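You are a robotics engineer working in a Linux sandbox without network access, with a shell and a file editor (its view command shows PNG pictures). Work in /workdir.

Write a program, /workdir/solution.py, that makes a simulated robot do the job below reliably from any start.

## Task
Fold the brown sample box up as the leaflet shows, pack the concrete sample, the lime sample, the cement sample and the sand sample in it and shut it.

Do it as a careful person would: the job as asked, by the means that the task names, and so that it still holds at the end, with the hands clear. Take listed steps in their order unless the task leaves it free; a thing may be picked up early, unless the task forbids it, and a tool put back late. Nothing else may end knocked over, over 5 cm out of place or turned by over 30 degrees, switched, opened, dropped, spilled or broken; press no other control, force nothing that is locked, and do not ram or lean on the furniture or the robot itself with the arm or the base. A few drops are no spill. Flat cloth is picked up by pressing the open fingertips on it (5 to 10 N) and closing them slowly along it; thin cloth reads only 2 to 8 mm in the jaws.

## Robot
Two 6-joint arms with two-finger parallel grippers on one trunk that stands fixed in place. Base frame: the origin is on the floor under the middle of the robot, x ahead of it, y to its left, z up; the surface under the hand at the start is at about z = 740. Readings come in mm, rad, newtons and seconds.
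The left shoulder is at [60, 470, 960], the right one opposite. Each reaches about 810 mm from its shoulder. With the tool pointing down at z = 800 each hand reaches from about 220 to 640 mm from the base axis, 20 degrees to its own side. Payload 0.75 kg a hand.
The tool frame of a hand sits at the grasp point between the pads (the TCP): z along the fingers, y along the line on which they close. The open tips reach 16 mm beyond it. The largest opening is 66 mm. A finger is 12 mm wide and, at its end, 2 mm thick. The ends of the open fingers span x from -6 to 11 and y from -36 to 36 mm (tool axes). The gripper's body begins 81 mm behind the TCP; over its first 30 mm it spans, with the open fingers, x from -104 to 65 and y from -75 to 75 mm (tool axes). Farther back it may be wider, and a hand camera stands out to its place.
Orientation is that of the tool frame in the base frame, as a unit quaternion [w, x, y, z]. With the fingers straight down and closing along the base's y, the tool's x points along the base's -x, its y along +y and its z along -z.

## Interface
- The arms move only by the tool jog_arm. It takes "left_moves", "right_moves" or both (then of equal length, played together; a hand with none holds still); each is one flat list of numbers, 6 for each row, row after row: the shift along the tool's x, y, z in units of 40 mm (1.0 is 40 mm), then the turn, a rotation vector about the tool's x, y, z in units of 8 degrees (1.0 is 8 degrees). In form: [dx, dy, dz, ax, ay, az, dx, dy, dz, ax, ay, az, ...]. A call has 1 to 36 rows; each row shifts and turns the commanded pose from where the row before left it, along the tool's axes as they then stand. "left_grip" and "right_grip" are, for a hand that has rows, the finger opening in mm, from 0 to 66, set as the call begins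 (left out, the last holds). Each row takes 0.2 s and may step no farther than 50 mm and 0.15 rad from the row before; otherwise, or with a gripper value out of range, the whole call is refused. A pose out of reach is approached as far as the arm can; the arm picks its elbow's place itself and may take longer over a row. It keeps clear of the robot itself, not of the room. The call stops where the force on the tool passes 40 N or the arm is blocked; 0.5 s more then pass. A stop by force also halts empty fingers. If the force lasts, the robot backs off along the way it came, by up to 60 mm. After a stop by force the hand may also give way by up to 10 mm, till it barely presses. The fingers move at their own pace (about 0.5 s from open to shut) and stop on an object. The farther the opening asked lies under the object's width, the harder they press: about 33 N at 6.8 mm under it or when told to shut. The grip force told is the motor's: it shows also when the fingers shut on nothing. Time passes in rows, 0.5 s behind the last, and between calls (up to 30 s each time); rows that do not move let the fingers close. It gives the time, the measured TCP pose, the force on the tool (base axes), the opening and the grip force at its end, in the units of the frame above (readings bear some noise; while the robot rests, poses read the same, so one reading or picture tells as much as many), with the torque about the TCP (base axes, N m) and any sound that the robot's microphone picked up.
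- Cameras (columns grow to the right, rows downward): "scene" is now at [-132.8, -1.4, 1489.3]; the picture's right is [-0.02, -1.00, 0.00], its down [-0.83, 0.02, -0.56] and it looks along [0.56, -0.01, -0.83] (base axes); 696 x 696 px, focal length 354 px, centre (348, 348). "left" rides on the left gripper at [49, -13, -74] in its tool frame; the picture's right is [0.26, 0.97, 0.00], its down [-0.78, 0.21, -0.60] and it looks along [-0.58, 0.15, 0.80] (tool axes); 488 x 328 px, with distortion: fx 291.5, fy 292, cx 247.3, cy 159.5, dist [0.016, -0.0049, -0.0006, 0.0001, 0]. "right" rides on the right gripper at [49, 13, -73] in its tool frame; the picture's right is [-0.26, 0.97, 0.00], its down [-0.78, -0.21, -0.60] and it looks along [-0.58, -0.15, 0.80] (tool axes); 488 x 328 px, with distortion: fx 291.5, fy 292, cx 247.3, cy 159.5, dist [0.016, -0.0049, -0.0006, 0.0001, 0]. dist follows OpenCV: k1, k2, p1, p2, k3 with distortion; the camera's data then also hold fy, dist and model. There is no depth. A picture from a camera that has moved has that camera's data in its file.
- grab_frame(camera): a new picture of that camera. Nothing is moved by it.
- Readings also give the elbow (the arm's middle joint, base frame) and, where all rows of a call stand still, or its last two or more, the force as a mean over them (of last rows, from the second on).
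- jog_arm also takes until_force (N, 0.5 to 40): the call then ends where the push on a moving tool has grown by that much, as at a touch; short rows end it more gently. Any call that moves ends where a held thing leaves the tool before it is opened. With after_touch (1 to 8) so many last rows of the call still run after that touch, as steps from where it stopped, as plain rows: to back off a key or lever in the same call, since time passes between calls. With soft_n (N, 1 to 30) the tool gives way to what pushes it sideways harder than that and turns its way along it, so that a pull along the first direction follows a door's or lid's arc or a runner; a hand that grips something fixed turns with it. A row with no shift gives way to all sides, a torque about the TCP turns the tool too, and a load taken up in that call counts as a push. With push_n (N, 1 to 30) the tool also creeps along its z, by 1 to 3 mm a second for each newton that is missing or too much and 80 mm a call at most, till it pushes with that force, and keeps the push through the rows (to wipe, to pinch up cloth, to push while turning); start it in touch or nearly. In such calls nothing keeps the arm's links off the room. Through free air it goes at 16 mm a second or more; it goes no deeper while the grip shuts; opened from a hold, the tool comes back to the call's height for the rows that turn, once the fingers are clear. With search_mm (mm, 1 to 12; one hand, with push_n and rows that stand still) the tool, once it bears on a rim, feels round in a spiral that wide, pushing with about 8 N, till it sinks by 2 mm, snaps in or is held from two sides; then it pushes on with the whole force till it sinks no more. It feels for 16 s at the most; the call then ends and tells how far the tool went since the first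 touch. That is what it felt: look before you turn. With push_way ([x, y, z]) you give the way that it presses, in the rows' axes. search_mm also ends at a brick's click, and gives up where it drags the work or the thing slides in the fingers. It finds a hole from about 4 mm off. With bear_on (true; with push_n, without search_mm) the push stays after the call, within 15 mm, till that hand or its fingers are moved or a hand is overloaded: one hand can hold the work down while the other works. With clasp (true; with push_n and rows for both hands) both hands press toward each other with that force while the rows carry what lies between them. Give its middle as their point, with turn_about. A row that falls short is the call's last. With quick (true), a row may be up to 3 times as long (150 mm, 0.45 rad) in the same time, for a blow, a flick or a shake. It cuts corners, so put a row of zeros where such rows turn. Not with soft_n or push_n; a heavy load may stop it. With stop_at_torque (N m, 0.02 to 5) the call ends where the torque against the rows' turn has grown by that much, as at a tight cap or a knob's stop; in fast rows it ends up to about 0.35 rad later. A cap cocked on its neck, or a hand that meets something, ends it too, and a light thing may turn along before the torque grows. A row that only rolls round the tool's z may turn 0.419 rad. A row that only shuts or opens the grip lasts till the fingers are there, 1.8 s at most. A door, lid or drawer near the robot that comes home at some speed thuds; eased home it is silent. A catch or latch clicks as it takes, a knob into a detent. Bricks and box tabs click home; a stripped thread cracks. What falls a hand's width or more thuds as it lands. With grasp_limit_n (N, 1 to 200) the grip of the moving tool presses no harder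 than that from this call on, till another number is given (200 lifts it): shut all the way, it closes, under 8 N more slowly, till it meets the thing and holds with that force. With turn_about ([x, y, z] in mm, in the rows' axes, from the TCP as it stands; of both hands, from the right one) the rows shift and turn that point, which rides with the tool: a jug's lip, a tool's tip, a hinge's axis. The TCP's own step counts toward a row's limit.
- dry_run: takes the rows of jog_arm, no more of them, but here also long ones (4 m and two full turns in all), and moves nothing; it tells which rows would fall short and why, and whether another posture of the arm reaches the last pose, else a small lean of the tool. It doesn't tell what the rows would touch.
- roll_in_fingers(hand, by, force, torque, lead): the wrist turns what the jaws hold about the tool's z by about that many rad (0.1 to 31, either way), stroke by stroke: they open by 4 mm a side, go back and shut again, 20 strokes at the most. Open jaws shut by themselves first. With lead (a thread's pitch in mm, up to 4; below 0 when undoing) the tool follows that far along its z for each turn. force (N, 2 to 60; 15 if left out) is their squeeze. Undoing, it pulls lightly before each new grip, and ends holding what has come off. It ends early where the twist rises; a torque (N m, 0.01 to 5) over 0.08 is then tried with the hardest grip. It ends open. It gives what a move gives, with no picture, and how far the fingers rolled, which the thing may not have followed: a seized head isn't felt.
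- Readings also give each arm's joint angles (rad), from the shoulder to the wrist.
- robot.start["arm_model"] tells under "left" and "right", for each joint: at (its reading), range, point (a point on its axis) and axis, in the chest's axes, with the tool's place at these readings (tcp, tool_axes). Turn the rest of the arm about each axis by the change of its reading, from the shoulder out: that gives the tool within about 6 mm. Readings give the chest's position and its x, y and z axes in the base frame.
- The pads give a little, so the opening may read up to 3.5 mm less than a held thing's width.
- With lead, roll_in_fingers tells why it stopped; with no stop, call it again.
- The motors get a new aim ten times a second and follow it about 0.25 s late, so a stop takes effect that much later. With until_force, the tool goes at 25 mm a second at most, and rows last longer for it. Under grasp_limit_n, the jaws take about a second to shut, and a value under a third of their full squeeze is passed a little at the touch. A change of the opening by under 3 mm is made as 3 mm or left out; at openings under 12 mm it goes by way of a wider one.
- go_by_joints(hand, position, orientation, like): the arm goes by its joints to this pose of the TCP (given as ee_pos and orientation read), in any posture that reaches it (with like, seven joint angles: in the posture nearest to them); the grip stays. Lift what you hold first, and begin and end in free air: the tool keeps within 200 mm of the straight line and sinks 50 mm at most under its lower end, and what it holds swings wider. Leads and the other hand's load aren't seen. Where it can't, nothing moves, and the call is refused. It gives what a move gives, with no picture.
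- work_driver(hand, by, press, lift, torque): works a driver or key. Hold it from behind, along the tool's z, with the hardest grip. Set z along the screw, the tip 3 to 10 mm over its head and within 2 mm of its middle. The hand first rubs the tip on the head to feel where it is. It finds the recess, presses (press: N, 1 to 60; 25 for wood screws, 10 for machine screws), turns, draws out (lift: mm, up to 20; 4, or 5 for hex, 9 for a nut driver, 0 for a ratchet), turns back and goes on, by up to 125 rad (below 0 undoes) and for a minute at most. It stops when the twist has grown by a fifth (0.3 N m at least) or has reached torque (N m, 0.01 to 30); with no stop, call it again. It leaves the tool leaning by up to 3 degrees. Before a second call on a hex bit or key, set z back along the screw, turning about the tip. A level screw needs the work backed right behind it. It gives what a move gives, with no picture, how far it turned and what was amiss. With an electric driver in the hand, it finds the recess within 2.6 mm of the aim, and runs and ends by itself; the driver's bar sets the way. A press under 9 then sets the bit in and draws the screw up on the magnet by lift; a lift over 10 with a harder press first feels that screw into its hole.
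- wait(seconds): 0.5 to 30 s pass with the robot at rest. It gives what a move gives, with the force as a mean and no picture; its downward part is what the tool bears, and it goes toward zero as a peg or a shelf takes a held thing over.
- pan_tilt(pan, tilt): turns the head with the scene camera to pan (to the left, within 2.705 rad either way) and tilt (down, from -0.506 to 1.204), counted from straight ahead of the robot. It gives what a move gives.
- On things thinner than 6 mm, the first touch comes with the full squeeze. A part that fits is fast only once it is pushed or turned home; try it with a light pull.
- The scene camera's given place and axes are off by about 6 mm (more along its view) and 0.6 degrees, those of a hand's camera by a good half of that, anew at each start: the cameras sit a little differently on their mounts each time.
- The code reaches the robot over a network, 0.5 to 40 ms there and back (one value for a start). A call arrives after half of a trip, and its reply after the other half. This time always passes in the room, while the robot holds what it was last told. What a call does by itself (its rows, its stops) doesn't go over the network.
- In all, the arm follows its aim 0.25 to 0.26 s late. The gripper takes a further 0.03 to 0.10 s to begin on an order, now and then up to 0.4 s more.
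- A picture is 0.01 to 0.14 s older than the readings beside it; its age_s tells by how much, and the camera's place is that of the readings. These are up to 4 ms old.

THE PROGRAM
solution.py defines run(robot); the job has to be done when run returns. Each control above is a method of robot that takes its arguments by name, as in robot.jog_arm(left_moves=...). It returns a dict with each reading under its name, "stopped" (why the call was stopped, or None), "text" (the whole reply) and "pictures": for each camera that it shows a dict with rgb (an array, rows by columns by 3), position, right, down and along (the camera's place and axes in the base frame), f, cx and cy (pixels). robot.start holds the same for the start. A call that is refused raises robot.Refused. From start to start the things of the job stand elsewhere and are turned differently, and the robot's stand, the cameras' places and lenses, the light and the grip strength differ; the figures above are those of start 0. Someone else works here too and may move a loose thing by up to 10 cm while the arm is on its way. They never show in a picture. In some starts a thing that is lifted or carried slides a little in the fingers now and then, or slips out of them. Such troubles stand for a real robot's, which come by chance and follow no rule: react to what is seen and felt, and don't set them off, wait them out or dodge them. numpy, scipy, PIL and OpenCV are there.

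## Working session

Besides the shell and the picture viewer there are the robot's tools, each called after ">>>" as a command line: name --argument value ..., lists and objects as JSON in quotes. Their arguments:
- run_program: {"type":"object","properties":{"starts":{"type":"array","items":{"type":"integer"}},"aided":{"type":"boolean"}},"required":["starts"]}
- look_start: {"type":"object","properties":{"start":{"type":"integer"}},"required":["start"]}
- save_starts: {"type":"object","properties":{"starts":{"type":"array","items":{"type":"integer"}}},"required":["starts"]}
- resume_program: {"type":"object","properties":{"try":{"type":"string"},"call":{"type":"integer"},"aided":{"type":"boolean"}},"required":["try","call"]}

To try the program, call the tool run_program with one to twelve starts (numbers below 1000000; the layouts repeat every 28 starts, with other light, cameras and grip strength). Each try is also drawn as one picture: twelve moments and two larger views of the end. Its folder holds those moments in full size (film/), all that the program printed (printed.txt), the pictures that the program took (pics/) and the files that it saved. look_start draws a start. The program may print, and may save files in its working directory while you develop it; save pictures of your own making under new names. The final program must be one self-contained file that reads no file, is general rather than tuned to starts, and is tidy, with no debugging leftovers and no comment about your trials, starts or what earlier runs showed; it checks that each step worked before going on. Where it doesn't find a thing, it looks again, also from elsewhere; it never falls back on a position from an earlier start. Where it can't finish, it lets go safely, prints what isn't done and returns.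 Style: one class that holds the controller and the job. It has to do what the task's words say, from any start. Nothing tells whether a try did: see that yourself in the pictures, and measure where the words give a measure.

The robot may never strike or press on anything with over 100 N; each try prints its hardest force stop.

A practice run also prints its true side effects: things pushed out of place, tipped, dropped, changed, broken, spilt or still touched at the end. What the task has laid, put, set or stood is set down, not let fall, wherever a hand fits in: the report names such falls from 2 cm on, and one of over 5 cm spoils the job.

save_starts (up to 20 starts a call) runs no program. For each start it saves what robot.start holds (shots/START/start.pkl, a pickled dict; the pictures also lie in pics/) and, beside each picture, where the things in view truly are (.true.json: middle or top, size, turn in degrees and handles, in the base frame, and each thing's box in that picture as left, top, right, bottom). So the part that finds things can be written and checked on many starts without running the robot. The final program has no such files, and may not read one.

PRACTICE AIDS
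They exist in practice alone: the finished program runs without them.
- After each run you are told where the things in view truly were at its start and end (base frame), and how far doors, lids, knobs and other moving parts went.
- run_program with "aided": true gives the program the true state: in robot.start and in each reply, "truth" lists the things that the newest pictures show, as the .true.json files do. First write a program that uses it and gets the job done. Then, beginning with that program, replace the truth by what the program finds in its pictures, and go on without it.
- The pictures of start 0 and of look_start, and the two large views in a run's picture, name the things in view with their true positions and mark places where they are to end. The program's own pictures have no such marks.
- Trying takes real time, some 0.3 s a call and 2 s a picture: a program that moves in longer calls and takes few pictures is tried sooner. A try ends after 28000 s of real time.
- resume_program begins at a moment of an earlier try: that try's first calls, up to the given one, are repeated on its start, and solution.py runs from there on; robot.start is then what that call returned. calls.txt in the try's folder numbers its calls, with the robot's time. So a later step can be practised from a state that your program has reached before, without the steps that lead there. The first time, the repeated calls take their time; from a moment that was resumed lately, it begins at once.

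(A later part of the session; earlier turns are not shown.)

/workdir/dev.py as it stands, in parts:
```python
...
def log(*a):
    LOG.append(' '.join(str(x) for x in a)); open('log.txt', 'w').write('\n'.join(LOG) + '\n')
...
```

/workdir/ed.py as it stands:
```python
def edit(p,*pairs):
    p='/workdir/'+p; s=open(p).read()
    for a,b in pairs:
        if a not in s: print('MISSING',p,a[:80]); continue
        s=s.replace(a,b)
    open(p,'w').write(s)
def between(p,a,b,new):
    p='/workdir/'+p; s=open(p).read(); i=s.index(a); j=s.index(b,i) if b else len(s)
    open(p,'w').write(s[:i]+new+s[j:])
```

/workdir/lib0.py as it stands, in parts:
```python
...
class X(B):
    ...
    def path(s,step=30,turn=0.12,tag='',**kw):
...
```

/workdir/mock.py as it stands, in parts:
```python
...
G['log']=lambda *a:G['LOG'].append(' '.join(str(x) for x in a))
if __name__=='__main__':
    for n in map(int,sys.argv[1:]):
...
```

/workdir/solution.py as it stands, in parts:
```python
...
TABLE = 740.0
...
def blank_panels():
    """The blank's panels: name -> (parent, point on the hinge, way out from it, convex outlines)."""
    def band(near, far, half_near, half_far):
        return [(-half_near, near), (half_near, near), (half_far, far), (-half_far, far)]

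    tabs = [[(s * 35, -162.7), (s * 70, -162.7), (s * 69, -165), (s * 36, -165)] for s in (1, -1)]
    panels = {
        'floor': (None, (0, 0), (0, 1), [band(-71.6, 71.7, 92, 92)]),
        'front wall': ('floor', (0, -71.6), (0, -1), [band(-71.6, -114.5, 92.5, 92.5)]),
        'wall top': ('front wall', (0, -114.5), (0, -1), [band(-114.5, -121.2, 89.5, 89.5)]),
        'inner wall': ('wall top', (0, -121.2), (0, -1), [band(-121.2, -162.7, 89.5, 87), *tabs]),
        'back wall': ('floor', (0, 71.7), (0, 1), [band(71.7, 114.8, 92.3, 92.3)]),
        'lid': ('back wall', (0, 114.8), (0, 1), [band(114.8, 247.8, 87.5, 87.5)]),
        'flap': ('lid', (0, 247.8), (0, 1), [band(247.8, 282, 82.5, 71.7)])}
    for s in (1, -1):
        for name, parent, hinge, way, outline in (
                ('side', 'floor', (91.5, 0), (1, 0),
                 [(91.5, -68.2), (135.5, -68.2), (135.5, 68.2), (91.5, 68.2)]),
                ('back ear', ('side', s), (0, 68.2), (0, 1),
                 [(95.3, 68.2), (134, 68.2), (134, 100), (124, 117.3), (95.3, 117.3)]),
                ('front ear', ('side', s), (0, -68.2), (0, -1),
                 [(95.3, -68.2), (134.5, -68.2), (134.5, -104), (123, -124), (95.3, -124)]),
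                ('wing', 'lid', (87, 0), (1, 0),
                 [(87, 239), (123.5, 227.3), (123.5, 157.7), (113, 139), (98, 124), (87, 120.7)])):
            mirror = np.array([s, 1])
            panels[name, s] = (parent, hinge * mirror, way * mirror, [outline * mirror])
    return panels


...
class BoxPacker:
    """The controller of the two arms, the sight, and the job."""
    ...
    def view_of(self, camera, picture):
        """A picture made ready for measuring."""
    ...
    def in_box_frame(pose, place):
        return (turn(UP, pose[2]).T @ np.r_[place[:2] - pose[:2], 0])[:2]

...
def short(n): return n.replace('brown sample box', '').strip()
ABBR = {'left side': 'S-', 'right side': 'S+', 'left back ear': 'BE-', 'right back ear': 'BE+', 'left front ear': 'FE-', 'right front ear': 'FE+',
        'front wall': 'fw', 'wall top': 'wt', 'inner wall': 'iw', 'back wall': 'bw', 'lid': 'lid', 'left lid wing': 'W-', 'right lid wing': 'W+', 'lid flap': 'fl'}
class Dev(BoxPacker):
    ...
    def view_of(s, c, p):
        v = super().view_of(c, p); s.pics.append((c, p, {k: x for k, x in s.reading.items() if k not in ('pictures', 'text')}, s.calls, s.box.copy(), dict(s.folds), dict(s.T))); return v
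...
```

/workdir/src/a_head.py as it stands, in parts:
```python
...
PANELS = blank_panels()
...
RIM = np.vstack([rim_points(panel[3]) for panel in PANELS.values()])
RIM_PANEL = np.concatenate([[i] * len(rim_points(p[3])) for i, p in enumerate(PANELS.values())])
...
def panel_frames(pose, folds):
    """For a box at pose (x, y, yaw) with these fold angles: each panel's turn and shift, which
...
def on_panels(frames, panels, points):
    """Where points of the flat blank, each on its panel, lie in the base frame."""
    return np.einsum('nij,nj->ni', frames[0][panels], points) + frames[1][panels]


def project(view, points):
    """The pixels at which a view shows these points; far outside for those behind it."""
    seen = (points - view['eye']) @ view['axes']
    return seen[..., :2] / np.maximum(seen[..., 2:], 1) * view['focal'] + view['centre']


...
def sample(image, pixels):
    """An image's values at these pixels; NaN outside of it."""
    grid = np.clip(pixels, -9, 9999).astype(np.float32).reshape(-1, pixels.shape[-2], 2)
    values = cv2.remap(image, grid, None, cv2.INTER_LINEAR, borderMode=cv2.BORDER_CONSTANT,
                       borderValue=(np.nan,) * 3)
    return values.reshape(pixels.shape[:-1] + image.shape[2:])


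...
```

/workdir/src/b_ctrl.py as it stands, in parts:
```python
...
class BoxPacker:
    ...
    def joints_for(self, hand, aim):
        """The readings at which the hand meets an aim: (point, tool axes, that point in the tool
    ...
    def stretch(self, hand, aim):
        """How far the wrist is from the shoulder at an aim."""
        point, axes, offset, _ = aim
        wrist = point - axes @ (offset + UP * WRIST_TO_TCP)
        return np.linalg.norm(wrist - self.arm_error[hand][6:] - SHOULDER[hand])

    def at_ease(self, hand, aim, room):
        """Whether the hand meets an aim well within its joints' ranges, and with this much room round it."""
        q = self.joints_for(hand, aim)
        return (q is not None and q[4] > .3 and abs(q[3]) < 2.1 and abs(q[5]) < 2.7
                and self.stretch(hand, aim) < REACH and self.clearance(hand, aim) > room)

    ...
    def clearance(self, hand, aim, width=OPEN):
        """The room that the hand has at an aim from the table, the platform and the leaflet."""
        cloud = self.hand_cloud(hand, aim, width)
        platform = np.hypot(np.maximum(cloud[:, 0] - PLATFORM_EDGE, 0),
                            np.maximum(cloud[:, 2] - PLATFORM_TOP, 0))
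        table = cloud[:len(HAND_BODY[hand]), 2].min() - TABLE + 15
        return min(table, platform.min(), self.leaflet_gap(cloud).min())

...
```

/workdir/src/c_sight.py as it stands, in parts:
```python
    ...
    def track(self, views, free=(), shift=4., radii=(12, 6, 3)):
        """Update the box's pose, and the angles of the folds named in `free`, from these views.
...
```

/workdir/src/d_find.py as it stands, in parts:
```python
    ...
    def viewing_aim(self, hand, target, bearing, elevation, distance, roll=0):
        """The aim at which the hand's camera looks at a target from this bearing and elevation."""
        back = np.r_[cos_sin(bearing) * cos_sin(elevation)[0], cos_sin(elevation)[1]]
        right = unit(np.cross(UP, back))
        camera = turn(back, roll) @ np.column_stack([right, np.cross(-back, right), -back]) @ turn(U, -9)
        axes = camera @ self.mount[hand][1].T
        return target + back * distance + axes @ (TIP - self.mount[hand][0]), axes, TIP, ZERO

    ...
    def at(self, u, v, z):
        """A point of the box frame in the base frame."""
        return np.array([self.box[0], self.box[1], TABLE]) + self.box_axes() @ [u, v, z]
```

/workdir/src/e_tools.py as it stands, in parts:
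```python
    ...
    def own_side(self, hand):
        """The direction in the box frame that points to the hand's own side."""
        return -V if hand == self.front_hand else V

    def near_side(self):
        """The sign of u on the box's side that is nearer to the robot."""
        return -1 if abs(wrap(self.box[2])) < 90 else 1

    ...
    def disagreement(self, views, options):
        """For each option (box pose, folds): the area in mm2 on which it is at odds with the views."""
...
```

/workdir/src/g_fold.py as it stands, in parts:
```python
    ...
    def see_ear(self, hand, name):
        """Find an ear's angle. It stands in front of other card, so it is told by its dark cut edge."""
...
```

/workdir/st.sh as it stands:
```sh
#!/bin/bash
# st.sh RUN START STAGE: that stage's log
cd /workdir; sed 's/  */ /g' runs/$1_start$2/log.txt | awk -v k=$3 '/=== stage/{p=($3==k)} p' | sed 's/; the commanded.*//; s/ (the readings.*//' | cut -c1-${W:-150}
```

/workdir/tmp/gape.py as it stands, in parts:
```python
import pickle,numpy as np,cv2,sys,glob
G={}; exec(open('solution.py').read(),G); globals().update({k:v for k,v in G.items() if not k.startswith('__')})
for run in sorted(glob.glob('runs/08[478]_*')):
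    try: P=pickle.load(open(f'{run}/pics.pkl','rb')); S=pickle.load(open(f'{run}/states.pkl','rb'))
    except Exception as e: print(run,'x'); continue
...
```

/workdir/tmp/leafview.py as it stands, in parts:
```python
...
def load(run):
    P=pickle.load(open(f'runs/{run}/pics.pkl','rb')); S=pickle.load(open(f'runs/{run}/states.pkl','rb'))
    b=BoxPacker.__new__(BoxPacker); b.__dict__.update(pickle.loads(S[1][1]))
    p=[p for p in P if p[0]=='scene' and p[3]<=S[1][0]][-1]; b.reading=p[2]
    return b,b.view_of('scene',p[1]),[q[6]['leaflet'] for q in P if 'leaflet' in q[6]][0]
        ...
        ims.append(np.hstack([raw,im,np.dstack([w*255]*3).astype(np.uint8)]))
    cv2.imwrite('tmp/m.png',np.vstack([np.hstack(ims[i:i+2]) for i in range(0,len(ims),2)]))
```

```bash
cd /workdir && W=150 ./st.sh 091 75 4 | grep -v "^\[.*fold_ear \|^wait" | head -50; echo; W=150 ./st.sh 091 77 3 | head -60
```

```text
=== stage 4 after call 287
[612] lift_off r(1,104,22)e(1,1,-5)w0 box(402,66,179.0,t0) 
track ['scene'] 0.97 [401.1 64.4 178.5] 
track ['scene'] 1.03 [401.2 64.3 178.4] 
[626] bear_down l(0,-51,4)e(0,-1,1)w0F(5,-5,27) box(402,65,179.0,t0) 
track ['scene'] 0.99 [401.6 63.7 178.2] 
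track ['right'] 0.90 [404.9 62.2 177.7] ('side', 1)=80 
track ['right'] 0.97 [404.3 62.1 177.9] ('side', 1)=81 
travel box(403,64,179.0,t0) 
track ['right'] 1.04 [403.6 63.2 177.7] ('side', -1)=84 
travel box(403,64,178.0,t0) 
track ['right'] 0.97 [403.8 62.5 177.7] ('side', -1)=86 
travel box(404,64,178.0,t0) 
track ['right'] 0.97 [403.9 62.2 177.7] ('side', -1)=85 
track ['right'] 0.96 [404. 61.8 177.6] ('side', -1)=86 
TROUBLE fold_ears < <lambda> RuntimeError('an ear has sprung back')
[792] let_go r(-74,91,83)e(4,2,-8) 
[794] let_go r(-77,97,96)e(1,1,-8) 
[795] let_go r(-76,100,100)e(2,1,-9) 
[796] let_go r(-77,109,121)e(1,1,-9) 
[797] let_go l(4,-52,11)e(2,0,0)w0 
[798] let_go l(4,-60,22)e(2,1,0)w0 
[799] let_go l(4,-65,25)e(2,-1,-2)w0 
[802] let_go l(4,-78,131)e(2,-1,1)w0 
track ['scene'] 0.98 [403.2 62.6 178.1] 
track ['scene'] 0.98 [403.2 62.6 178.1] 
track ['scene'] 0.99 [403.2 62.6 178.2] 
track ['scene'] 1.03 [403.1 62.5 178.1] 
[815] bear_down l(0,-49,4)e(0,1,1)w0F(4,-2,23) box(405,63,178.0,t0) 
track ['scene'] 1.01 [404. 61.4 178.1] 
track ['right'] 0.83 [405.5 60.5 178. ] ('side', 1)=81 
track ['right'] 0.99 [405.2 61.4 177.6] ('side', -1)=85 
track ['right'] 0.94 [404.6 60.3 177.7] ('side', -1)=85 
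come_down box(406,62,178.0,t0) 
track ['right'] 1.01 [406. 61.1 177.5] ('side', -1)=85 
track ['right'] 0.96 [406.4 60.1 177.5] ('side', -1)=86 
travel box(407,62,178.0,t0) 
TROUBLE fold_ears < <lambda> RuntimeError('an ear has sprung back')
[948] let_go r(-78,95,89)e(2,2,-7) 
[949] let_go r(-79,100,102)e(1,0,-8) 
[950] let_go r(-79,102,107)e(1,-1,-7) 
[951] let_go r(-81,112,126)e(-1,0,-5) 
[952] let_go l(5,-50,10)e(3,0,-1)w0 
[954] let_go l(6,-59,22)e(4,0,-1)w0 
[955] let_go l(6,-62,26)e(3,0,-1)w0 
[957] let_go l(5,-77,128)e(3,-2,-2)w0 
track ['scene'] 1.00 [405.6 61.1 177.9] 
track ['scene'] 1.00 [405.6 61.1 177.9] 
track ['scene'] 0.99 [405.6 61.1 177.9] 
track ['scene'] 1.02 [405.4 61.1 177.9] 

=== stage 3 after call 228
track ['scene'] 0.95 [398.5 -66.5 -0.6] 
track ['scene'] 0.97 [398.6 -66.6 -0.7] 
[503] bear_down l(0,102,1)e(0,2,-2)w0F(-4,4,20) 
track ['scene'] 0.95 [398.8 -67. -0.8] 
track ['right'] 0.70 [400.2 -67.9 -0.8] ('side', 1)=89 
[521] fold_ear r(52,-84,13)e(2,-1,1) FE+=74 
[524] fold_ear r(88,-101,12)e(-1,3,0)w46 FE+=36 
[527] fold_ear r(62,-47,10)e(-1,-1,-2) FE+=133 S+=82 
[528] fold_ear r(75,-43,9)e(2,-2,-3)w22 FE+=152 S+=79 
wait3 box(397,-70,-1.0,t0) 
[533] fold_ear r(60,-43,12)e(-2,2,0)w56 FE+=133 S+=76 
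[535] fold_ear r(54,-88,88)e(1,0,-2)w56 FE+=85 
track ['right'] 0.55 [401.2 -67.3 -0.8] ('side', 1)=89 
[554] fold_ear r(52,-81,12)e(2,1,0) 
[557] fold_ear r(89,-104,14)e(0,0,2)w46 
[560] fold_ear r(66,-49,12)e(2,-3,0) FE+=135 
[561] fold_ear r(76,-43,9)e(4,-2,-3)w22 FE+=156 
wait3 S+=77 
[566] fold_ear r(63,-44,13)e(1,0,1)w56 FE+=137 S+=76 
[568] fold_ear r(54,-87,89)e(0,1,-1)w56 FE+=88 
track ['right'] 0.47 [401.5 -67.3 -0.9] ('side', 1)=89 
[588] fold_ear r(65,-51,15)e(2,-4,3) FE+=132 
[589] fold_ear r(74,-45,11)e(2,-4,-1)w22 FE+=151 S+=80 
wait3 
[593] fold_ear r(62,-45,13)e(0,-1,1)w56 FE+=136 S+=79 
[595] fold_ear r(52,-90,89)e(-1,-1,-1)w56 FE+=89 
track ['right'] 0.62 [401.9 -67.8 -1.1] ('side', 1)=89 
track ['right'] 0.43 [402.8 -67.6 -0.9] ('side', -1)=85 
come_down box(398,-70,-1.0,t0) 
[618] fold_ear r(-59,-49,11)e(5,-2,-1) 
[619] fold_ear r(-73,-43,9)e(-1,-2,-3)w23 S-=90 
wait3 
[624] fold_ear r(-58,-47,10)e(4,-3,-2)w56 S-=86 
[626] fold_ear r(-53,-88,88)e(0,0,-2)w56 
track ['right'] 0.57 [402.8 -67.8 -1. ] ('side', -1)=84 
[644] fold_ear r(-60,-48,12)e(3,-2,0) 
[645] fold_ear r(-73,-43,11)e(-1,-1,-1)w22 S-=90 
wait3 
[650] fold_ear r(-59,-46,11)e(3,-2,-1)w56 S-=86 
[652] fold_ear r(-53,-90,90)e(1,-2,0)w56 
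track ['right'] 0.75 [402.7 -67.3 -0.7] ('side', -1)=85 
[671] fold_ear r(-60,-49,13)e(3,-3,1) 
[672] fold_ear r(-74,-43,12)e(-1,-2,0)w22 S-=90 
wait3 
[676] fold_ear r(-58,-48,11)e(4,-4,-1)w56 S-=86 
[678] fold_ear r(-55,-94,90)e(-1,-6,0)w56 
track ['right'] 0.69 [403.1 -67.2 -0.8] ('side', -1)=85 
[696] fold_ear r(-59,-50,15)e(5,-3,3) 
[697] fold_ear r(-73,-45,15)e(-1,-3,3)w22 S-=90 
wait3 S-=92 
[702] fold_ear r(-57,-49,15)e(5,-5,3)w56 S-=86 
[704] fold_ear r(-52,-96,92)e(2,-8,2)w56 
TROUBLE fold_ears < <lambda> RuntimeError('an ear has sprung back')
[705] let_go r(-82,-96,98)e(-2,2,1) 
[706] let_go r(-84,-103,111)e(-4,0,0) 
[707] let_go r(-85,-104,114)e(-5,0,-2) 
[708] let_go r(-84,-111,136)e(-4,1,2) 
[710] let_go l(-4,99,5)e(-1,-1,-3)w0 box(398,-68,-1.0,t0) 
[711] let_go l(-6,107,14)e(-2,-2,-7)w0 box(398,-67,-1.0,t0) 
```

```bash
cd /workdir && cat > tmp/ear.py <<'E'
import pickle,numpy as np,cv2,sys,glob
G={}; exec(open('solution.py').read(),G); globals().update({k:v for k,v in G.items() if not k.startswith('__')})
EN={('front ear',1):'right front ear',('front ear',-1):'left front ear',('back ear',1):'right back ear',('back ear',-1):'left back ear'}
def items(run):
    P=pickle.load(open(f'{run}/pics.pkl','rb')); S=pickle.load(open(f'{run}/states.pkl','rb'))
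    if 3 not in S: return
    b=BoxPacker.__new__(BoxPacker); b.__dict__.update(pickle.loads(S[3][1]))
    for p in P:
        if p[0]=='scene' or p[3]<=S[3][0] or (5 in S and p[3]>S[5][0]): continue
        b.reading=p[2]; b.box=p[4].copy(); b.folds=dict(p[5]); v=b.view_of(p[0],p[1])
        way=v['axes'][:,2]; hit=v['eye']+way*(TABLE+20-v['eye'][2])/way[2]
        u,w=b.in_box_frame(b.box,hit)
        name=('front ear' if p[0]==b.front_hand else 'back ear', 1 if u>0 else -1)
        yield b,v,name,p
if __name__=='__main__':
    ims=[]
    for a in sys.argv[1:]:
        run,idx=a.split(':'); idx=[int(i) for i in idx.split(',')]
        for i,(b,v,name,p) in enumerate(items('runs/'+run)):
            if i not in idx: continue
            im=np.uint8(np.clip(v['raw'],0,255))[...,::-1].copy()
            t=p[6].get(EN[name],{}).get('now')
            cv2.putText(im,f"{run[9:]} {i} {name} true {t} el {np.degrees(np.arcsin(-v['axes'][2,2])):.0f}",(5,15),0,.45,(0,0,255),1)
            ims.append(im)
    while len(ims)%3: ims.append(ims[0]*0)
    cv2.imwrite('tmp/m.png',np.vstack([np.hstack(ims[i:i+3]) for i in range(0,len(ims),3)]))
E
python3 tmp/ear.py 091_start75:4,5,6,7,8,9 091_start77:0,1,3,4,5,6
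```

```text
(no output)
```

View /workdir/tmp/m.png

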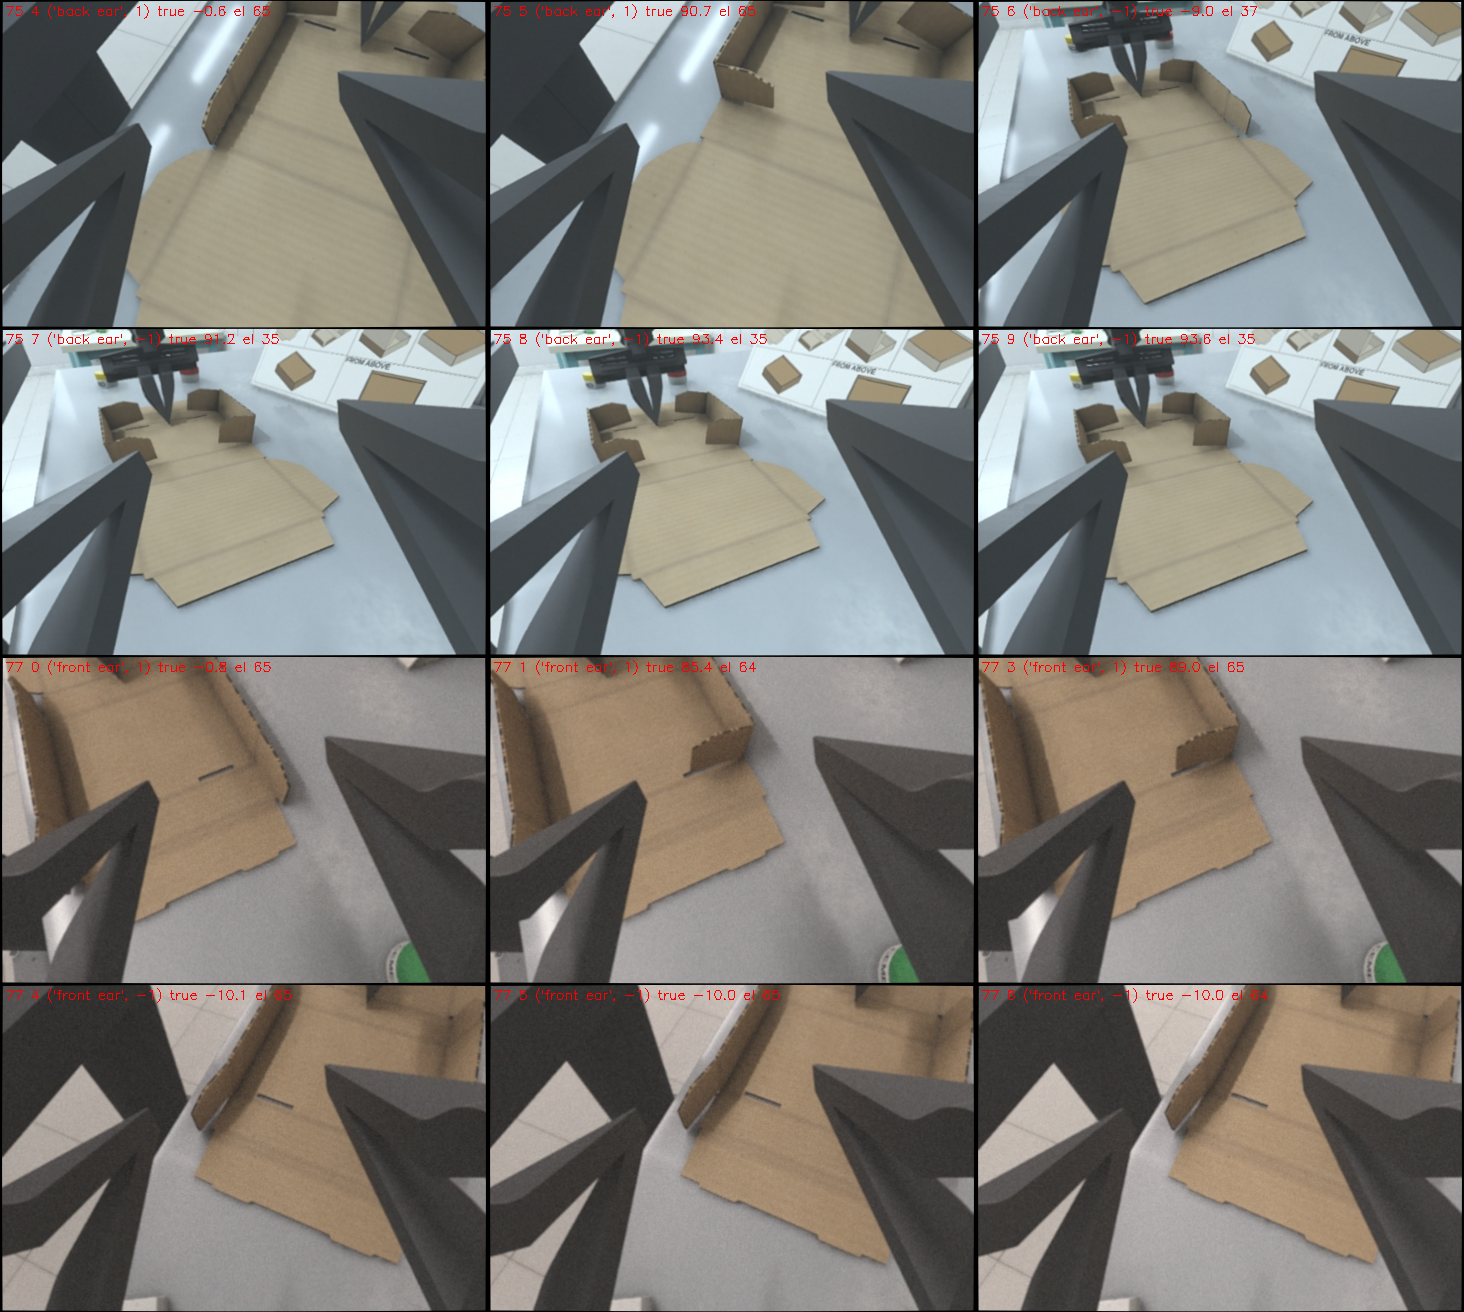

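```bash
cd /workdir && grep -n "inspect" -B3 -A16 tmp/p90.py | head -80; cat > tmp/ear2.py <<'E'
import sys; sys.path.insert(0,'tmp')
from ear import *
import os
rows=[]
for run in sys.argv[1:]:
    if not os.path.exists(run+'/pics.pkl'): continue
    o=[]
    for b,v,name,p in items(run):
        t=p[6].get(EN[name],{}).get('now')
        b.inspect=lambda *a,**k:v
        e=b.see_ear(p[0],name)
        el=np.degrees(np.arcsin(-v['axes'][2,2]))
        o.append(f"{name[0][0]}{'+' if name[1]*b.near_side()<0 else '-'}:{t:.0f}/{e}"+(f"@{el:.0f}" if el<60 else '') if t is not None else '?')
    print(run[5:],' '.join(o),flush=True)
E
(python3 tmp/ear2.py runs/091_start{59,61,71,72,75,76} > tmp/o1.txt & python3 tmp/ear2.py runs/091_start{77,78,79,80,81,82} > tmp/o2.txt; wait); cat tmp/o1.txt tmp/o2.txt
```

```text
99-            raise RuntimeError('the lid does not cover the samples')
100-        return gape
101-"""))
102:edit('mock.py',("    D.command_for=cf;","""    oi=G['BoxPacker'].inspect
103-    def ins(s,h,*a,**k):
104-        v=oi(s,h,*a,**k); q=s.joints[h]; key=f'{s.stage}insp'
105-        if v['camera']=='scene': M.warn[key]='SCENE'
106-        elif q[4]<.45 or abs(q[3])>1.35 or abs(q[5])>2.4 or s.clearance(h,s.aimed[h])<25: M.warn[key]=f'{q[3]:.1f}/{q[4]:.2f}/{q[5]:.1f}/{s.clearance(h,s.aimed[h]):.0f}'
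107-        return v
108:    D.inspect=ins
109-    D.command_for=cf;"""),("D.find_sample=lambda s,v,k,*a,**kw:s.samples","D.find_sample=lambda s,v,k,*a,**kw:None if s.stage==11 else s.samples"),("s.folds.setdefault(n,-10))[1]","s.folds.setdefault(n,-10)+5)[1]"))
091_start59 f-:-1/0 f-:87/88 f+:-14/-16 f+:84/84 b-:-1/0 b-:91/96 b+:-14/-16 b+:92/96
091_start61 f+:-10/-12 f+:84/88 f-:-0/0 f-:86/88 b+:-10/-16 b+:89/92 b-:-0/0 b-:92/92
091_start71 f+:-1/-8 f+:85/88 f-:-1/-4 f-:87/88 b+:-1/0@35 b+:90/28@35 b+:92/28@35 b+:95/28@35 b+:96/100@35 b-:-1/0 b-:91/92
091_start72 f-:-1/0 f-:86/84 f+:-8/-12 f+:83/84 b-:-1/0 b-:90/92 b+:-8/-8@35 b+:93/28@34 b+:95/28@35
091_start75 f-:-1/0 f-:84/84 f+:-9/-12 f+:81/84 b-:-1/0 b-:91/96 b+:-9/-8@37 b+:91/28@35 b+:93/28@35 b+:94/28@35 b-:90/96 b+:94/28@38 b+:94/28@35 b+:94/28@37 b+:95/28@35 b-:90/96 b+:95/32@38 b+:96/28@35 b+:96/28@35 b+:96/28@35
091_start76 f-:-1/0 f-:87/88 f+:-13/-16 f+:82/80 b-:-1/0 b-:91/96 b+:-12/-16 b+:89/32@38 b+:92/32@38 b+:92/32@38 b-:91/96 b+:93/32@38 b+:93/32@38 b+:93/32@38 b+:93/32@38 b-:91/96 b+:93/32@35 b+:94/32@35 b+:94/28@35 b+:94/32@35
091_start77 f+:-1/-8 f+:85/28 f+:88/72 f+:89/96 f-:-10/64 f-:-10/64 f-:-10/64 f-:-10/64 f+:89/28 f+:90/68 f+:90/72 f+:91/72 f-:-10/64 f-:-10/64 f-:-10/64 f-:-10/64 f+:91/72 f+:91/68 f+:92/68 f+:92/72 f-:-10/64 f-:-11/64 f-:-11/64 f-:-11/64
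091_start78 f-:-0/0 f-:85/84 f+:-12/-20 f+:84/88 b-:-0/0 b-:90/96 b+:-12/-24 b+:89/92
091_start79 f-:-8/-8 f-:84/84 f+:-1/-4 f+:83/84 b-:-8/-8 b-:90/96 b+:-1/-4 b+:88/92
091_start80 f-:-7/-8 f-:85/84 f+:-1/-4 f+:83/84 b-:-7/0 b-:91/96 b+:-1/0 b+:90/92
091_start81 f-:-1/0 f-:85/84 f+:-11/-16 f+:81/80 b-:-1/0 b-:92/96 b+:-11/-12 b+:94/100
091_start82 f+:-1/-4 f+:82/88 f-:-8/-8 f-:86/44 f-:88/104 b+:-1/0@35 b+:91/100@35 b-:-7/-8 b-:92/92
```

```bash
cd /workdir && ls runs/088_start57/; grep -n "def inspect(" -A16 runs/088_start57/*.py 2>/dev/null | head -30; sed -n 1,40p tmp/p90.py | cut -c1-170; cat > tmp/ear3.py <<'E'
import sys; sys.path.insert(0,'tmp')
from ear import *
for run in ['runs/091_start75','runs/091_start71','runs/091_start59']:
    for b,v,name,p in items(run):
        if name[0]=='back ear' and name[1]*b.near_side()<0: break
    hand=p[0]; way = b.own_side(hand) - .45 * name[1] * U; u,vv=72*name[1],92*way[1]
    bearing = b.box[2] + np.degrees(np.arctan2(way[1], way[0]))
    for lower in range(0,31,6):
        aim = b.viewing_aim(hand, b.at(u, vv, 20), bearing, 56 - lower, 250 + 5 * lower)
        print(run[-2:],lower,np.round(b.joints_for(hand,aim),2),round(b.stretch(hand,aim)),round(b.clearance(hand,aim)))
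E
python3 tmp/ear3.py
```

```text
calls.txt
film
film.png
log.txt
pics
pics.pkl
printed.txt
solution.py
states.pkl
943:    def inspect(self, hand, u, v, way=None, elevation=56, distance=250):
944-        """A picture of a place on the box from a hand's camera that stands this way from it, by default
945-        on the hand's own side."""
946-        way = self.own_side(hand) if way is None else way
947-        bearing = self.box[2] + np.degrees(np.arctan2(way[1], way[0]))
948-        for lower in range(0, 31, 3):
949-            aim = self.viewing_aim(hand, self.at(u, v, 20), bearing, elevation - lower, distance + 5 * lower)
950-            if self.stretch(hand, aim) < REACH:
951-                break
952-        self.travel({hand: aim}, {hand: OPEN}, height=min(aim[0][2] - TABLE, 110))
953-        self.wait(.5)
954-        return self.look(hand)
955-
956-    def disagreement(self, views, options):
957-        """For each option (box pose, folds): the area in mm2 on which it is at odds with the views."""
958-        wrong = np.zeros(len(options))
959-        frames = [panel_frames(*option) for option in options]
from ed import *
edit('src/b_ctrl.py',
("""            if stop := self.reading['stopped']:
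""","""            short = re.search(r'\\w+ hand out of reach.*', self.reading['text'])
            if stop := self.reading['stopped'] or short and short.group():
"""),
('''    def command_for(self, hand, aim):''','''    def at_ease(self, hand, aim, room):
        """Whether the hand meets an aim well within its joints' ranges, and with this much room round it."""
        q = self.joints_for(hand, aim)
        return (q is not None and q[4] > .3 and abs(q[3]) < 1.6 and abs(q[5]) < 2.7
                and self.stretch(hand, aim) < REACH and self.clearance(hand, aim) > room)

    def command_for(self, hand, aim):'''))
between('src/e_tools.py','''        """A picture of a place on the box from a hand's camera''','    def disagreement(','''        """A picture of a place on the box from 
        on the hand's own side. Where the hand cannot get such a view, the scene camera's has to do."""
        way = self.own_side(hand) if way is None else way
        bearing = self.box[2] + np.degrees(np.arctan2(way[1], way[0]))
        for lower in range(0, 31, 3):
            aim = self.viewing_aim(hand, self.at(u, v, 20), bearing, elevation - lower, distance + 5 * lower)
            if self.at_ease(hand, aim, 10):
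                self.travel({hand: aim}, {hand: OPEN}, height=min(aim[0][2] - TABLE, 110))
                self.wait(.5)
                return self.look(hand)
        return self.look('scene')

''')
edit('src/g_fold.py',
("""        name, = self.folding = [('side', s)]
        self.bring_box(far * 135.5)
""","""        self.bring_box(far * 135.5)
        name, = self.folding = [('side', s)]
"""),
("""        name, = self.folding = [('wing', s)]
        self.bring_box(far * 123.5)
""","""        self.bring_box(far * 123.5)
        name, = self.folding = [('wing', s)]
"""),
("""    def raise_panel(self, hand, name, width, angles, dwell, push=6.5, most=np.inf):
        \"\"\"Lift a panel by its edge until it stays high enough for a finger to get under it. Then bend it
        over through these angles, but no farther once it pushes back with `most`, and keep it there for
75 0 [0.6 0.3 2.1 2.1 0.5 0.3] 345 111
75 6 [0.5 0.3 2.3 2.2 0.7 0.1] 310 109
75 12 [0.5 0.3 2.4 2.3 0.9 0. ] 275 103
75 18 [ 0.3  0.3  2.5  2.2  1.1 -0.1] 244 91
75 24 [ 0.2  0.4  2.6  2.2  1.4 -0.2] 220 74
75 30 [ 0.   0.6  2.6  2.   1.6 -0.4] 209 49
71 0 [-0.6  0.4  2.1 -2.1  0.5 -0.3] 356 110
71 6 [-0.5  0.3  2.2 -2.2  0.7 -0.2] 322 108
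71 12 [-0.4  0.3  2.4 -2.3  0.9 -0.1] 288 101
71 18 [-0.3  0.3  2.5 -2.2  1.1  0. ] 258 90
71 24 [-0.2  0.4  2.5 -2.2  1.3  0.2] 235 72
71 30 [-0.   0.6  2.6 -2.   1.6  0.3] 224 48
59 0 [0.6 0.4 2.  1.9 0.6 0.5] 370 110
59 6 [0.5 0.4 2.2 2.  0.8 0.3] 338 109
59 12 [0.4 0.3 2.3 2.1 1.  0.2] 307 102
59 18 [0.3 0.4 2.4 2.1 1.2 0.1] 279 90
59 24 [ 0.1  0.4  2.5  2.   1.4 -0.1] 259 73
59 30 [-0.   0.6  2.5  1.9  1.6 -0.2] 250 48
```

```bash
cd /workdir && sed -i 's/abs(q\[3\]) < 2.1 and/abs(q[3]) < 2.5 and/' src/b_ctrl.py && cat > tmp/ear4.py <<'E'
import sys; sys.path.insert(0,'tmp')
from ear import *
import os
D=[]
for run in sys.argv[2:]:
    if not os.path.exists(run+'/pics.pkl'): continue
    n=0
    try:
      for b,v,name,p in items(run):
        t=p[6].get(EN[name],{}).get('now')
        if t is None: continue
        n+=1
        if n>12: break
        b.track([v],[('side',name[1])])
        angles = np.arange(-44, 121, 4)
        wrong = b.disagreement([v], [(b.box, {**b.folds, name: angle}) for angle in angles])
        D.append(dict(run=run[5:],i=n-1,name=name,t=t,box=b.box.copy(),folds=dict(b.folds),wrong=wrong,v={k:(x.astype(np.float16) if k=='rgb' else x) for k,x in v.items() if k not in('raw','burnt','card')}))
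    except Exception as e: print(run,repr(e))
pickle.dump(D,open(sys.argv[1],'wb')); print(len(D))
E
time (python3 tmp/ear4.py tmp/earA.pkl runs/091_* runs/084_* & python3 tmp/ear4.py tmp/earB.pkl runs/088_* runs/087_*; wait)
```

```text
193
203
real	0m29.108s
user	0m55.024s
sys	0m1.969s
```

```bash
cd /workdir && cat > tmp/ear5.py <<'E'
import sys; sys.path.insert(0,'tmp')
from ear import *
D=pickle.load(open('tmp/earA.pkl','rb'))+pickle.load(open('tmp/earB.pkl','rb'))
angles = np.arange(-44, 121, 4)
for d in D:
    view=d['v']; view['rgb']=view['rgb'].astype(np.float32); name=d['name']
    dark = cv2.morphologyEx(view['rgb'][..., 1], cv2.MORPH_BLACKHAT, np.ones((7, 7)))
    dark = cv2.GaussianBlur(np.minimum(dark, .2), (0, 0), 1.5)
    ear=RIM_PANEL == list(PANELS).index(name)
    top = ear & (abs(RIM[:, 0]) > 124)
    rim=ear&(abs(RIM[:,1])>70)
    light=cv2.GaussianBlur(np.log(view['rgb'][...,1]+.05),(0,0),.8)
    grad=np.dstack([cv2.Sobel(light,-1,1,0),cv2.Sobel(light,-1,0,1)])/8
    shifts=np.mgrid[-4:5:2,-4:5:2].reshape(2,-1).T
    d['dark']=[];d['edge']=[];d['dark2']=[]
    for a in angles:
        fr=panel_frames(d['box'], {**d['folds'], name: a})
        px=project(view,on_panels(fr, RIM_PANEL[top], RIM[top, :3]))
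        d['dark'].append(np.nan_to_num(sample(dark,px)).mean())
        d['dark2'].append(np.nan_to_num(sample(dark,px+shifts[:,None])).mean(1))
        px=project(view,on_panels(fr, RIM_PANEL[rim], RIM[rim, :3]))
        t=project(view,on_panels(fr, RIM_PANEL[rim], RIM[rim, :3]+RIM[rim,3:]))-px
        t/=np.linalg.norm(t,axis=1)[:,None]; n=t@[[0,1],[-1,0]]
        g=np.nan_to_num(sample(grad,px+shifts[:,None]))
        d['edge'].append([abs((g*n).sum(2)),abs((g*t).sum(2))])
    for k in ('dark','dark2','edge'): d[k]=np.array(d[k])
    d['el']=np.degrees(np.arcsin(-view['axes'][2,2])); del d['v']
pickle.dump(D,open('tmp/earF.pkl','wb'))
E
python3 tmp/ear5.py; cat > tmp/ear6.py <<'E'
import pickle,numpy as np
D=pickle.load(open('tmp/earF.pkl','rb')); angles = np.arange(-44, 121, 4)
def ev(label,f):
    e=np.array([angles[np.argmax(f(d))]-d['t'] for d in D]); near=np.array([d['el']>50 for d in D]); up=np.array([d['t']>60 for d in D])
    bad=[f"{d['run']}:{d['i']}:{d['t']:.0f}/{d['t']+x:.0f}" for d,x in zip(D,e) if abs(x)>14 and d['el']>50]
    ok=near&(abs(e)<=14)
    print(label,'near bad',len(bad),'far bad',(abs(e[~near])>14).sum(),'/',(~near).sum(),f'up {e[ok&up].mean():.1f}+-{e[ok&up].std():.1f} flat {e[ok&~up].mean():.1f}+-{e[ok&~up].std():.1f}',' '.join(bad[:7]))
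ev('old',lambda d:d['dark']-d['wrong']/1e4)
for cap in (.03,.06):
  for k in (.5,1):
    for w in (1e4,3e4,1e5):
      for wd in (0,.15):
        ev(f'{cap} {k} {w} {wd}',lambda d:((np.minimum(d['edge'][:,0],cap)-k*np.minimum(d['edge'][:,1],cap)).mean(2)*.06/cap+wd*d['dark2']).max(1)-d['wrong']/w)
E
python3 tmp/ear6.py | cut -c1-230
```

```text
old near bad 30 far bad 13 / 19 up 1.8+-2.9 flat -2.0+-4.0 091_start77:1:85/28 091_start77:2:88/72 091_start77:4:-10/64 091_start77:5:-10/64 091_start77:6:-10/64 091_start77:7:-10/64 091_start77:8:89/28
0.03 0.5 10000.0 0 near bad 14 far bad 9 / 19 up 2.5+-4.4 flat -0.5+-2.9 084_start44:2:-14/-28 084_start44:6:-14/-36 084_start45:0:-12/-44 084_start46:0:-0/-44 088_start59:3:93/-44 088_start65:1:82/104 088_start65:4:-29/-44
0.03 0.5 10000.0 0.15 near bad 14 far bad 8 / 19 up 2.1+-4.1 flat -0.4+-2.8 084_start44:2:-14/-28 084_start44:6:-14/-36 084_start45:0:-12/-44 084_start46:0:-0/-44 088_start59:3:93/-44 088_start65:4:-29/-44 087_start37:5:92/76
0.03 0.5 30000.0 0 near bad 14 far bad 8 / 19 up 2.5+-4.4 flat -0.4+-2.8 084_start44:2:-14/-28 084_start44:6:-14/-36 084_start45:0:-12/-44 084_start46:0:-0/-44 088_start59:3:93/-44 088_start65:1:82/104 088_start65:4:-29/-44
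0.03 0.5 30000.0 0.15 near bad 14 far bad 8 / 19 up 2.1+-4.1 flat -0.4+-2.9 084_start44:2:-14/-28 084_start44:6:-14/-36 084_start45:0:-12/-44 084_start46:0:-0/-44 088_start59:3:93/-44 088_start65:4:-29/-44 087_start37:5:92/76
0.03 0.5 100000.0 0 near bad 14 far bad 8 / 19 up 2.5+-4.4 flat -0.4+-3.0 084_start44:2:-14/-28 084_start45:0:-12/-44 084_start46:0:-0/-44 088_start59:3:93/-44 088_start65:1:82/104 088_start65:4:-29/-4 087_start52:4:85/-44
0.03 0.5 100000.0 0.15 near bad 14 far bad 8 / 19 up 2.1+-4.1 flat -0.2+-2.7 084_start44:2:-14/-28 084_start45:0:-12/-44 084_start46:0:-0/-44 088_start59:3:93/-44 088_start65:4:-29/-4 087_start37:5:92/76 087_start52:4:85/-44
0.03 1 10000.0 0 near bad 18 far bad 9 / 19 up 2.4+-4.8 flat -0.7+-3.1 084_start34:5:90/32 084_start44:2:-14/-28 084_start44:6:-14/-36 084_start45:0:-12/-44 084_start46:0:-0/-44 088_start57:5:92/32 088_start59:3:93/-44
0.03 1 10000.0 0.15 near bad 18 far bad 9 / 19 up 2.4+-4.3 flat -0.4+-2.9 084_start34:5:90/32 084_start44:2:-14/-28 084_start44:6:-14/-36 084_start44:7:91/116 084_start45:0:-12/-44 084_start46:0:-0/-44 088_start57:5:92/32
0.03 1 30000.0 0 near bad 18 far bad 9 / 19 up 2.4+-4.8 flat -0.8+-3.0 084_start34:5:90/32 084_start44:2:-14/-28 084_start44:6:-14/-36 084_start45:0:-12/-44 084_start46:0:-0/-44 088_start57:5:92/32 088_start59:3:93/-44
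0.03 1 30000.0 0.15 near bad 18 far bad 9 / 19 up 2.4+-4.3 flat -0.6+-3.0 084_start34:5:90/32 084_start44:2:-14/-28 084_start44:6:-14/-36 084_start44:7:91/116 084_start45:0:-12/-44 084_start46:0:-0/-44 088_start57:5:92/32
0.03 1 100000.0 0 near bad 18 far bad 9 / 19 up 2.4+-4.8 flat -1.1+-3.1 084_start34:5:90/32 084_start45:0:-12/-44 084_start46:0:-0/-44 088_start57:5:92/32 088_start59:3:93/-44 088_start65:1:82/104 088_start65:4:-29/-4
0.03 1 100000.0 0.15 near bad 18 far bad 9 / 19 up 2.4+-4.3 flat -0.6+-3.0 084_start34:5:90/32 084_start44:7:91/116 084_start45:0:-12/-44 084_start46:0:-0/-44 088_start57:5:92/32 088_start59:3:93/-44 088_start65:1:82/104
0.06 0.5 10000.0 0 near bad 15 far bad 6 / 19 up 3.0+-4.3 flat -0.4+-2.9 084_start44:2:-14/-28 084_start44:3:84/104 084_start44:6:-14/-40 084_start44:7:91/116 084_start45:0:-12/-44 084_start46:0:-0/-44 088_start59:3:93/-44
0.06 0.5 10000.0 0.15 near bad 14 far bad 7 / 19 up 2.3+-3.9 flat -0.2+-2.8 084_start44:2:-14/-28 084_start44:6:-14/-36 084_start45:0:-12/-44 084_start46:0:-0/-44 088_start59:3:93/-44 088_start65:4:-29/-44 087_start37:5:92/72
0.06 0.5 30000.0 0 near bad 15 far bad 6 / 19 up 3.0+-4.3 flat -0.4+-2.9 084_start44:2:-14/-28 084_start44:3:84/104 084_start44:6:-14/-40 084_start44:7:91/116 084_start45:0:-12/-44 084_start46:0:-0/-44 088_start59:3:93/-44
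0.06 0.5 30000.0 0.15 near bad 14 far bad 7 / 19 up 2.3+-3.9 flat -0.2+-2.8 084_start44:2:-14/-28 084_start44:6:-14/-40 084_start45:0:-12/-44 084_start46:0:-0/-44 088_start59:3:93/-44 088_start65:4:-29/-44 087_start37:5:92/72
0.06 0.5 100000.0 0 near bad 15 far bad 6 / 19 up 3.0+-4.3 flat -0.5+-2.9 084_start44:2:-14/-28 084_start44:3:84/104 084_start44:6:-14/-40 084_start44:7:91/116 084_start45:0:-12/-44 084_start46:0:-0/-44 088_start59:3:93/-44
0.06 0.5 100000.0 0.15 near bad 15 far bad 7 / 19 up 2.3+-3.9 flat -0.3+-2.6 084_start44:2:-14/-28 084_start44:6:-14/-40 084_start45:0:-12/-44 084_start46:0:-0/-44 088_start59:3:93/-44 088_start65:4:-29/-44 087_start37:5:92/72
0.06 1 10000.0 0 near bad 18 far bad 5 / 19 up 3.0+-4.1 flat -0.4+-3.0 084_start34:5:90/32 084_start44:2:-14/-28 084_start44:6:-14/-40 084_start44:7:91/116 084_start45:0:-12/-44 084_start46:0:-0/-44 088_start57:5:92/32
0.06 1 10000.0 0.15 near bad 15 far bad 6 / 19 up 2.5+-4.1 flat -0.3+-2.8 084_start34:5:90/32 084_start44:2:-14/-28 084_start44:6:-14/-40 084_start45:0:-12/-44 084_start46:0:-0/-44 088_start59:3:93/-44 088_start65:4:-29/-44
0.06 1 30000.0 0 near bad 18 far bad 5 / 19 up 3.0+-4.1 flat -0.5+-2.9 084_start34:5:90/32 084_start44:2:-14/-28 084_start44:6:-14/-40 084_start44:7:91/116 084_start45:0:-12/-44 084_start46:0:-0/-44 088_start57:5:92/32
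0.06 1 30000.0 0.15 near bad 15 far bad 6 / 19 up 2.5+-4.1 flat -0.3+-2.8 084_start34:5:90/32 084_start44:2:-14/-28 084_start44:6:-14/-40 084_start45:0:-12/-44 084_start46:0:-0/-44 088_start59:3:93/-44 088_start65:4:-29/-44
0.06 1 100000.0 0 near bad 18 far bad 5 / 19 up 3.0+-4.1 flat -0.7+-2.8 084_start34:5:90/32 084_start44:2:-14/-28 084_start44:6:-14/-40 084_start44:7:91/116 084_start45:0:-12/-44 084_start46:0:-0/-44 088_start57:5:92/32
0.06 1 100000.0 0.15 near bad 16 far bad 6 / 19 up 2.5+-4.1 flat -0.4+-2.8 084_start34:5:90/32 084_start44:2:-14/-28 084_start44:6:-14/-40 084_start45:0:-12/-44 084_start46:0:-0/-44 088_start59:3:93/-44 088_start65:4:-29/-44
```

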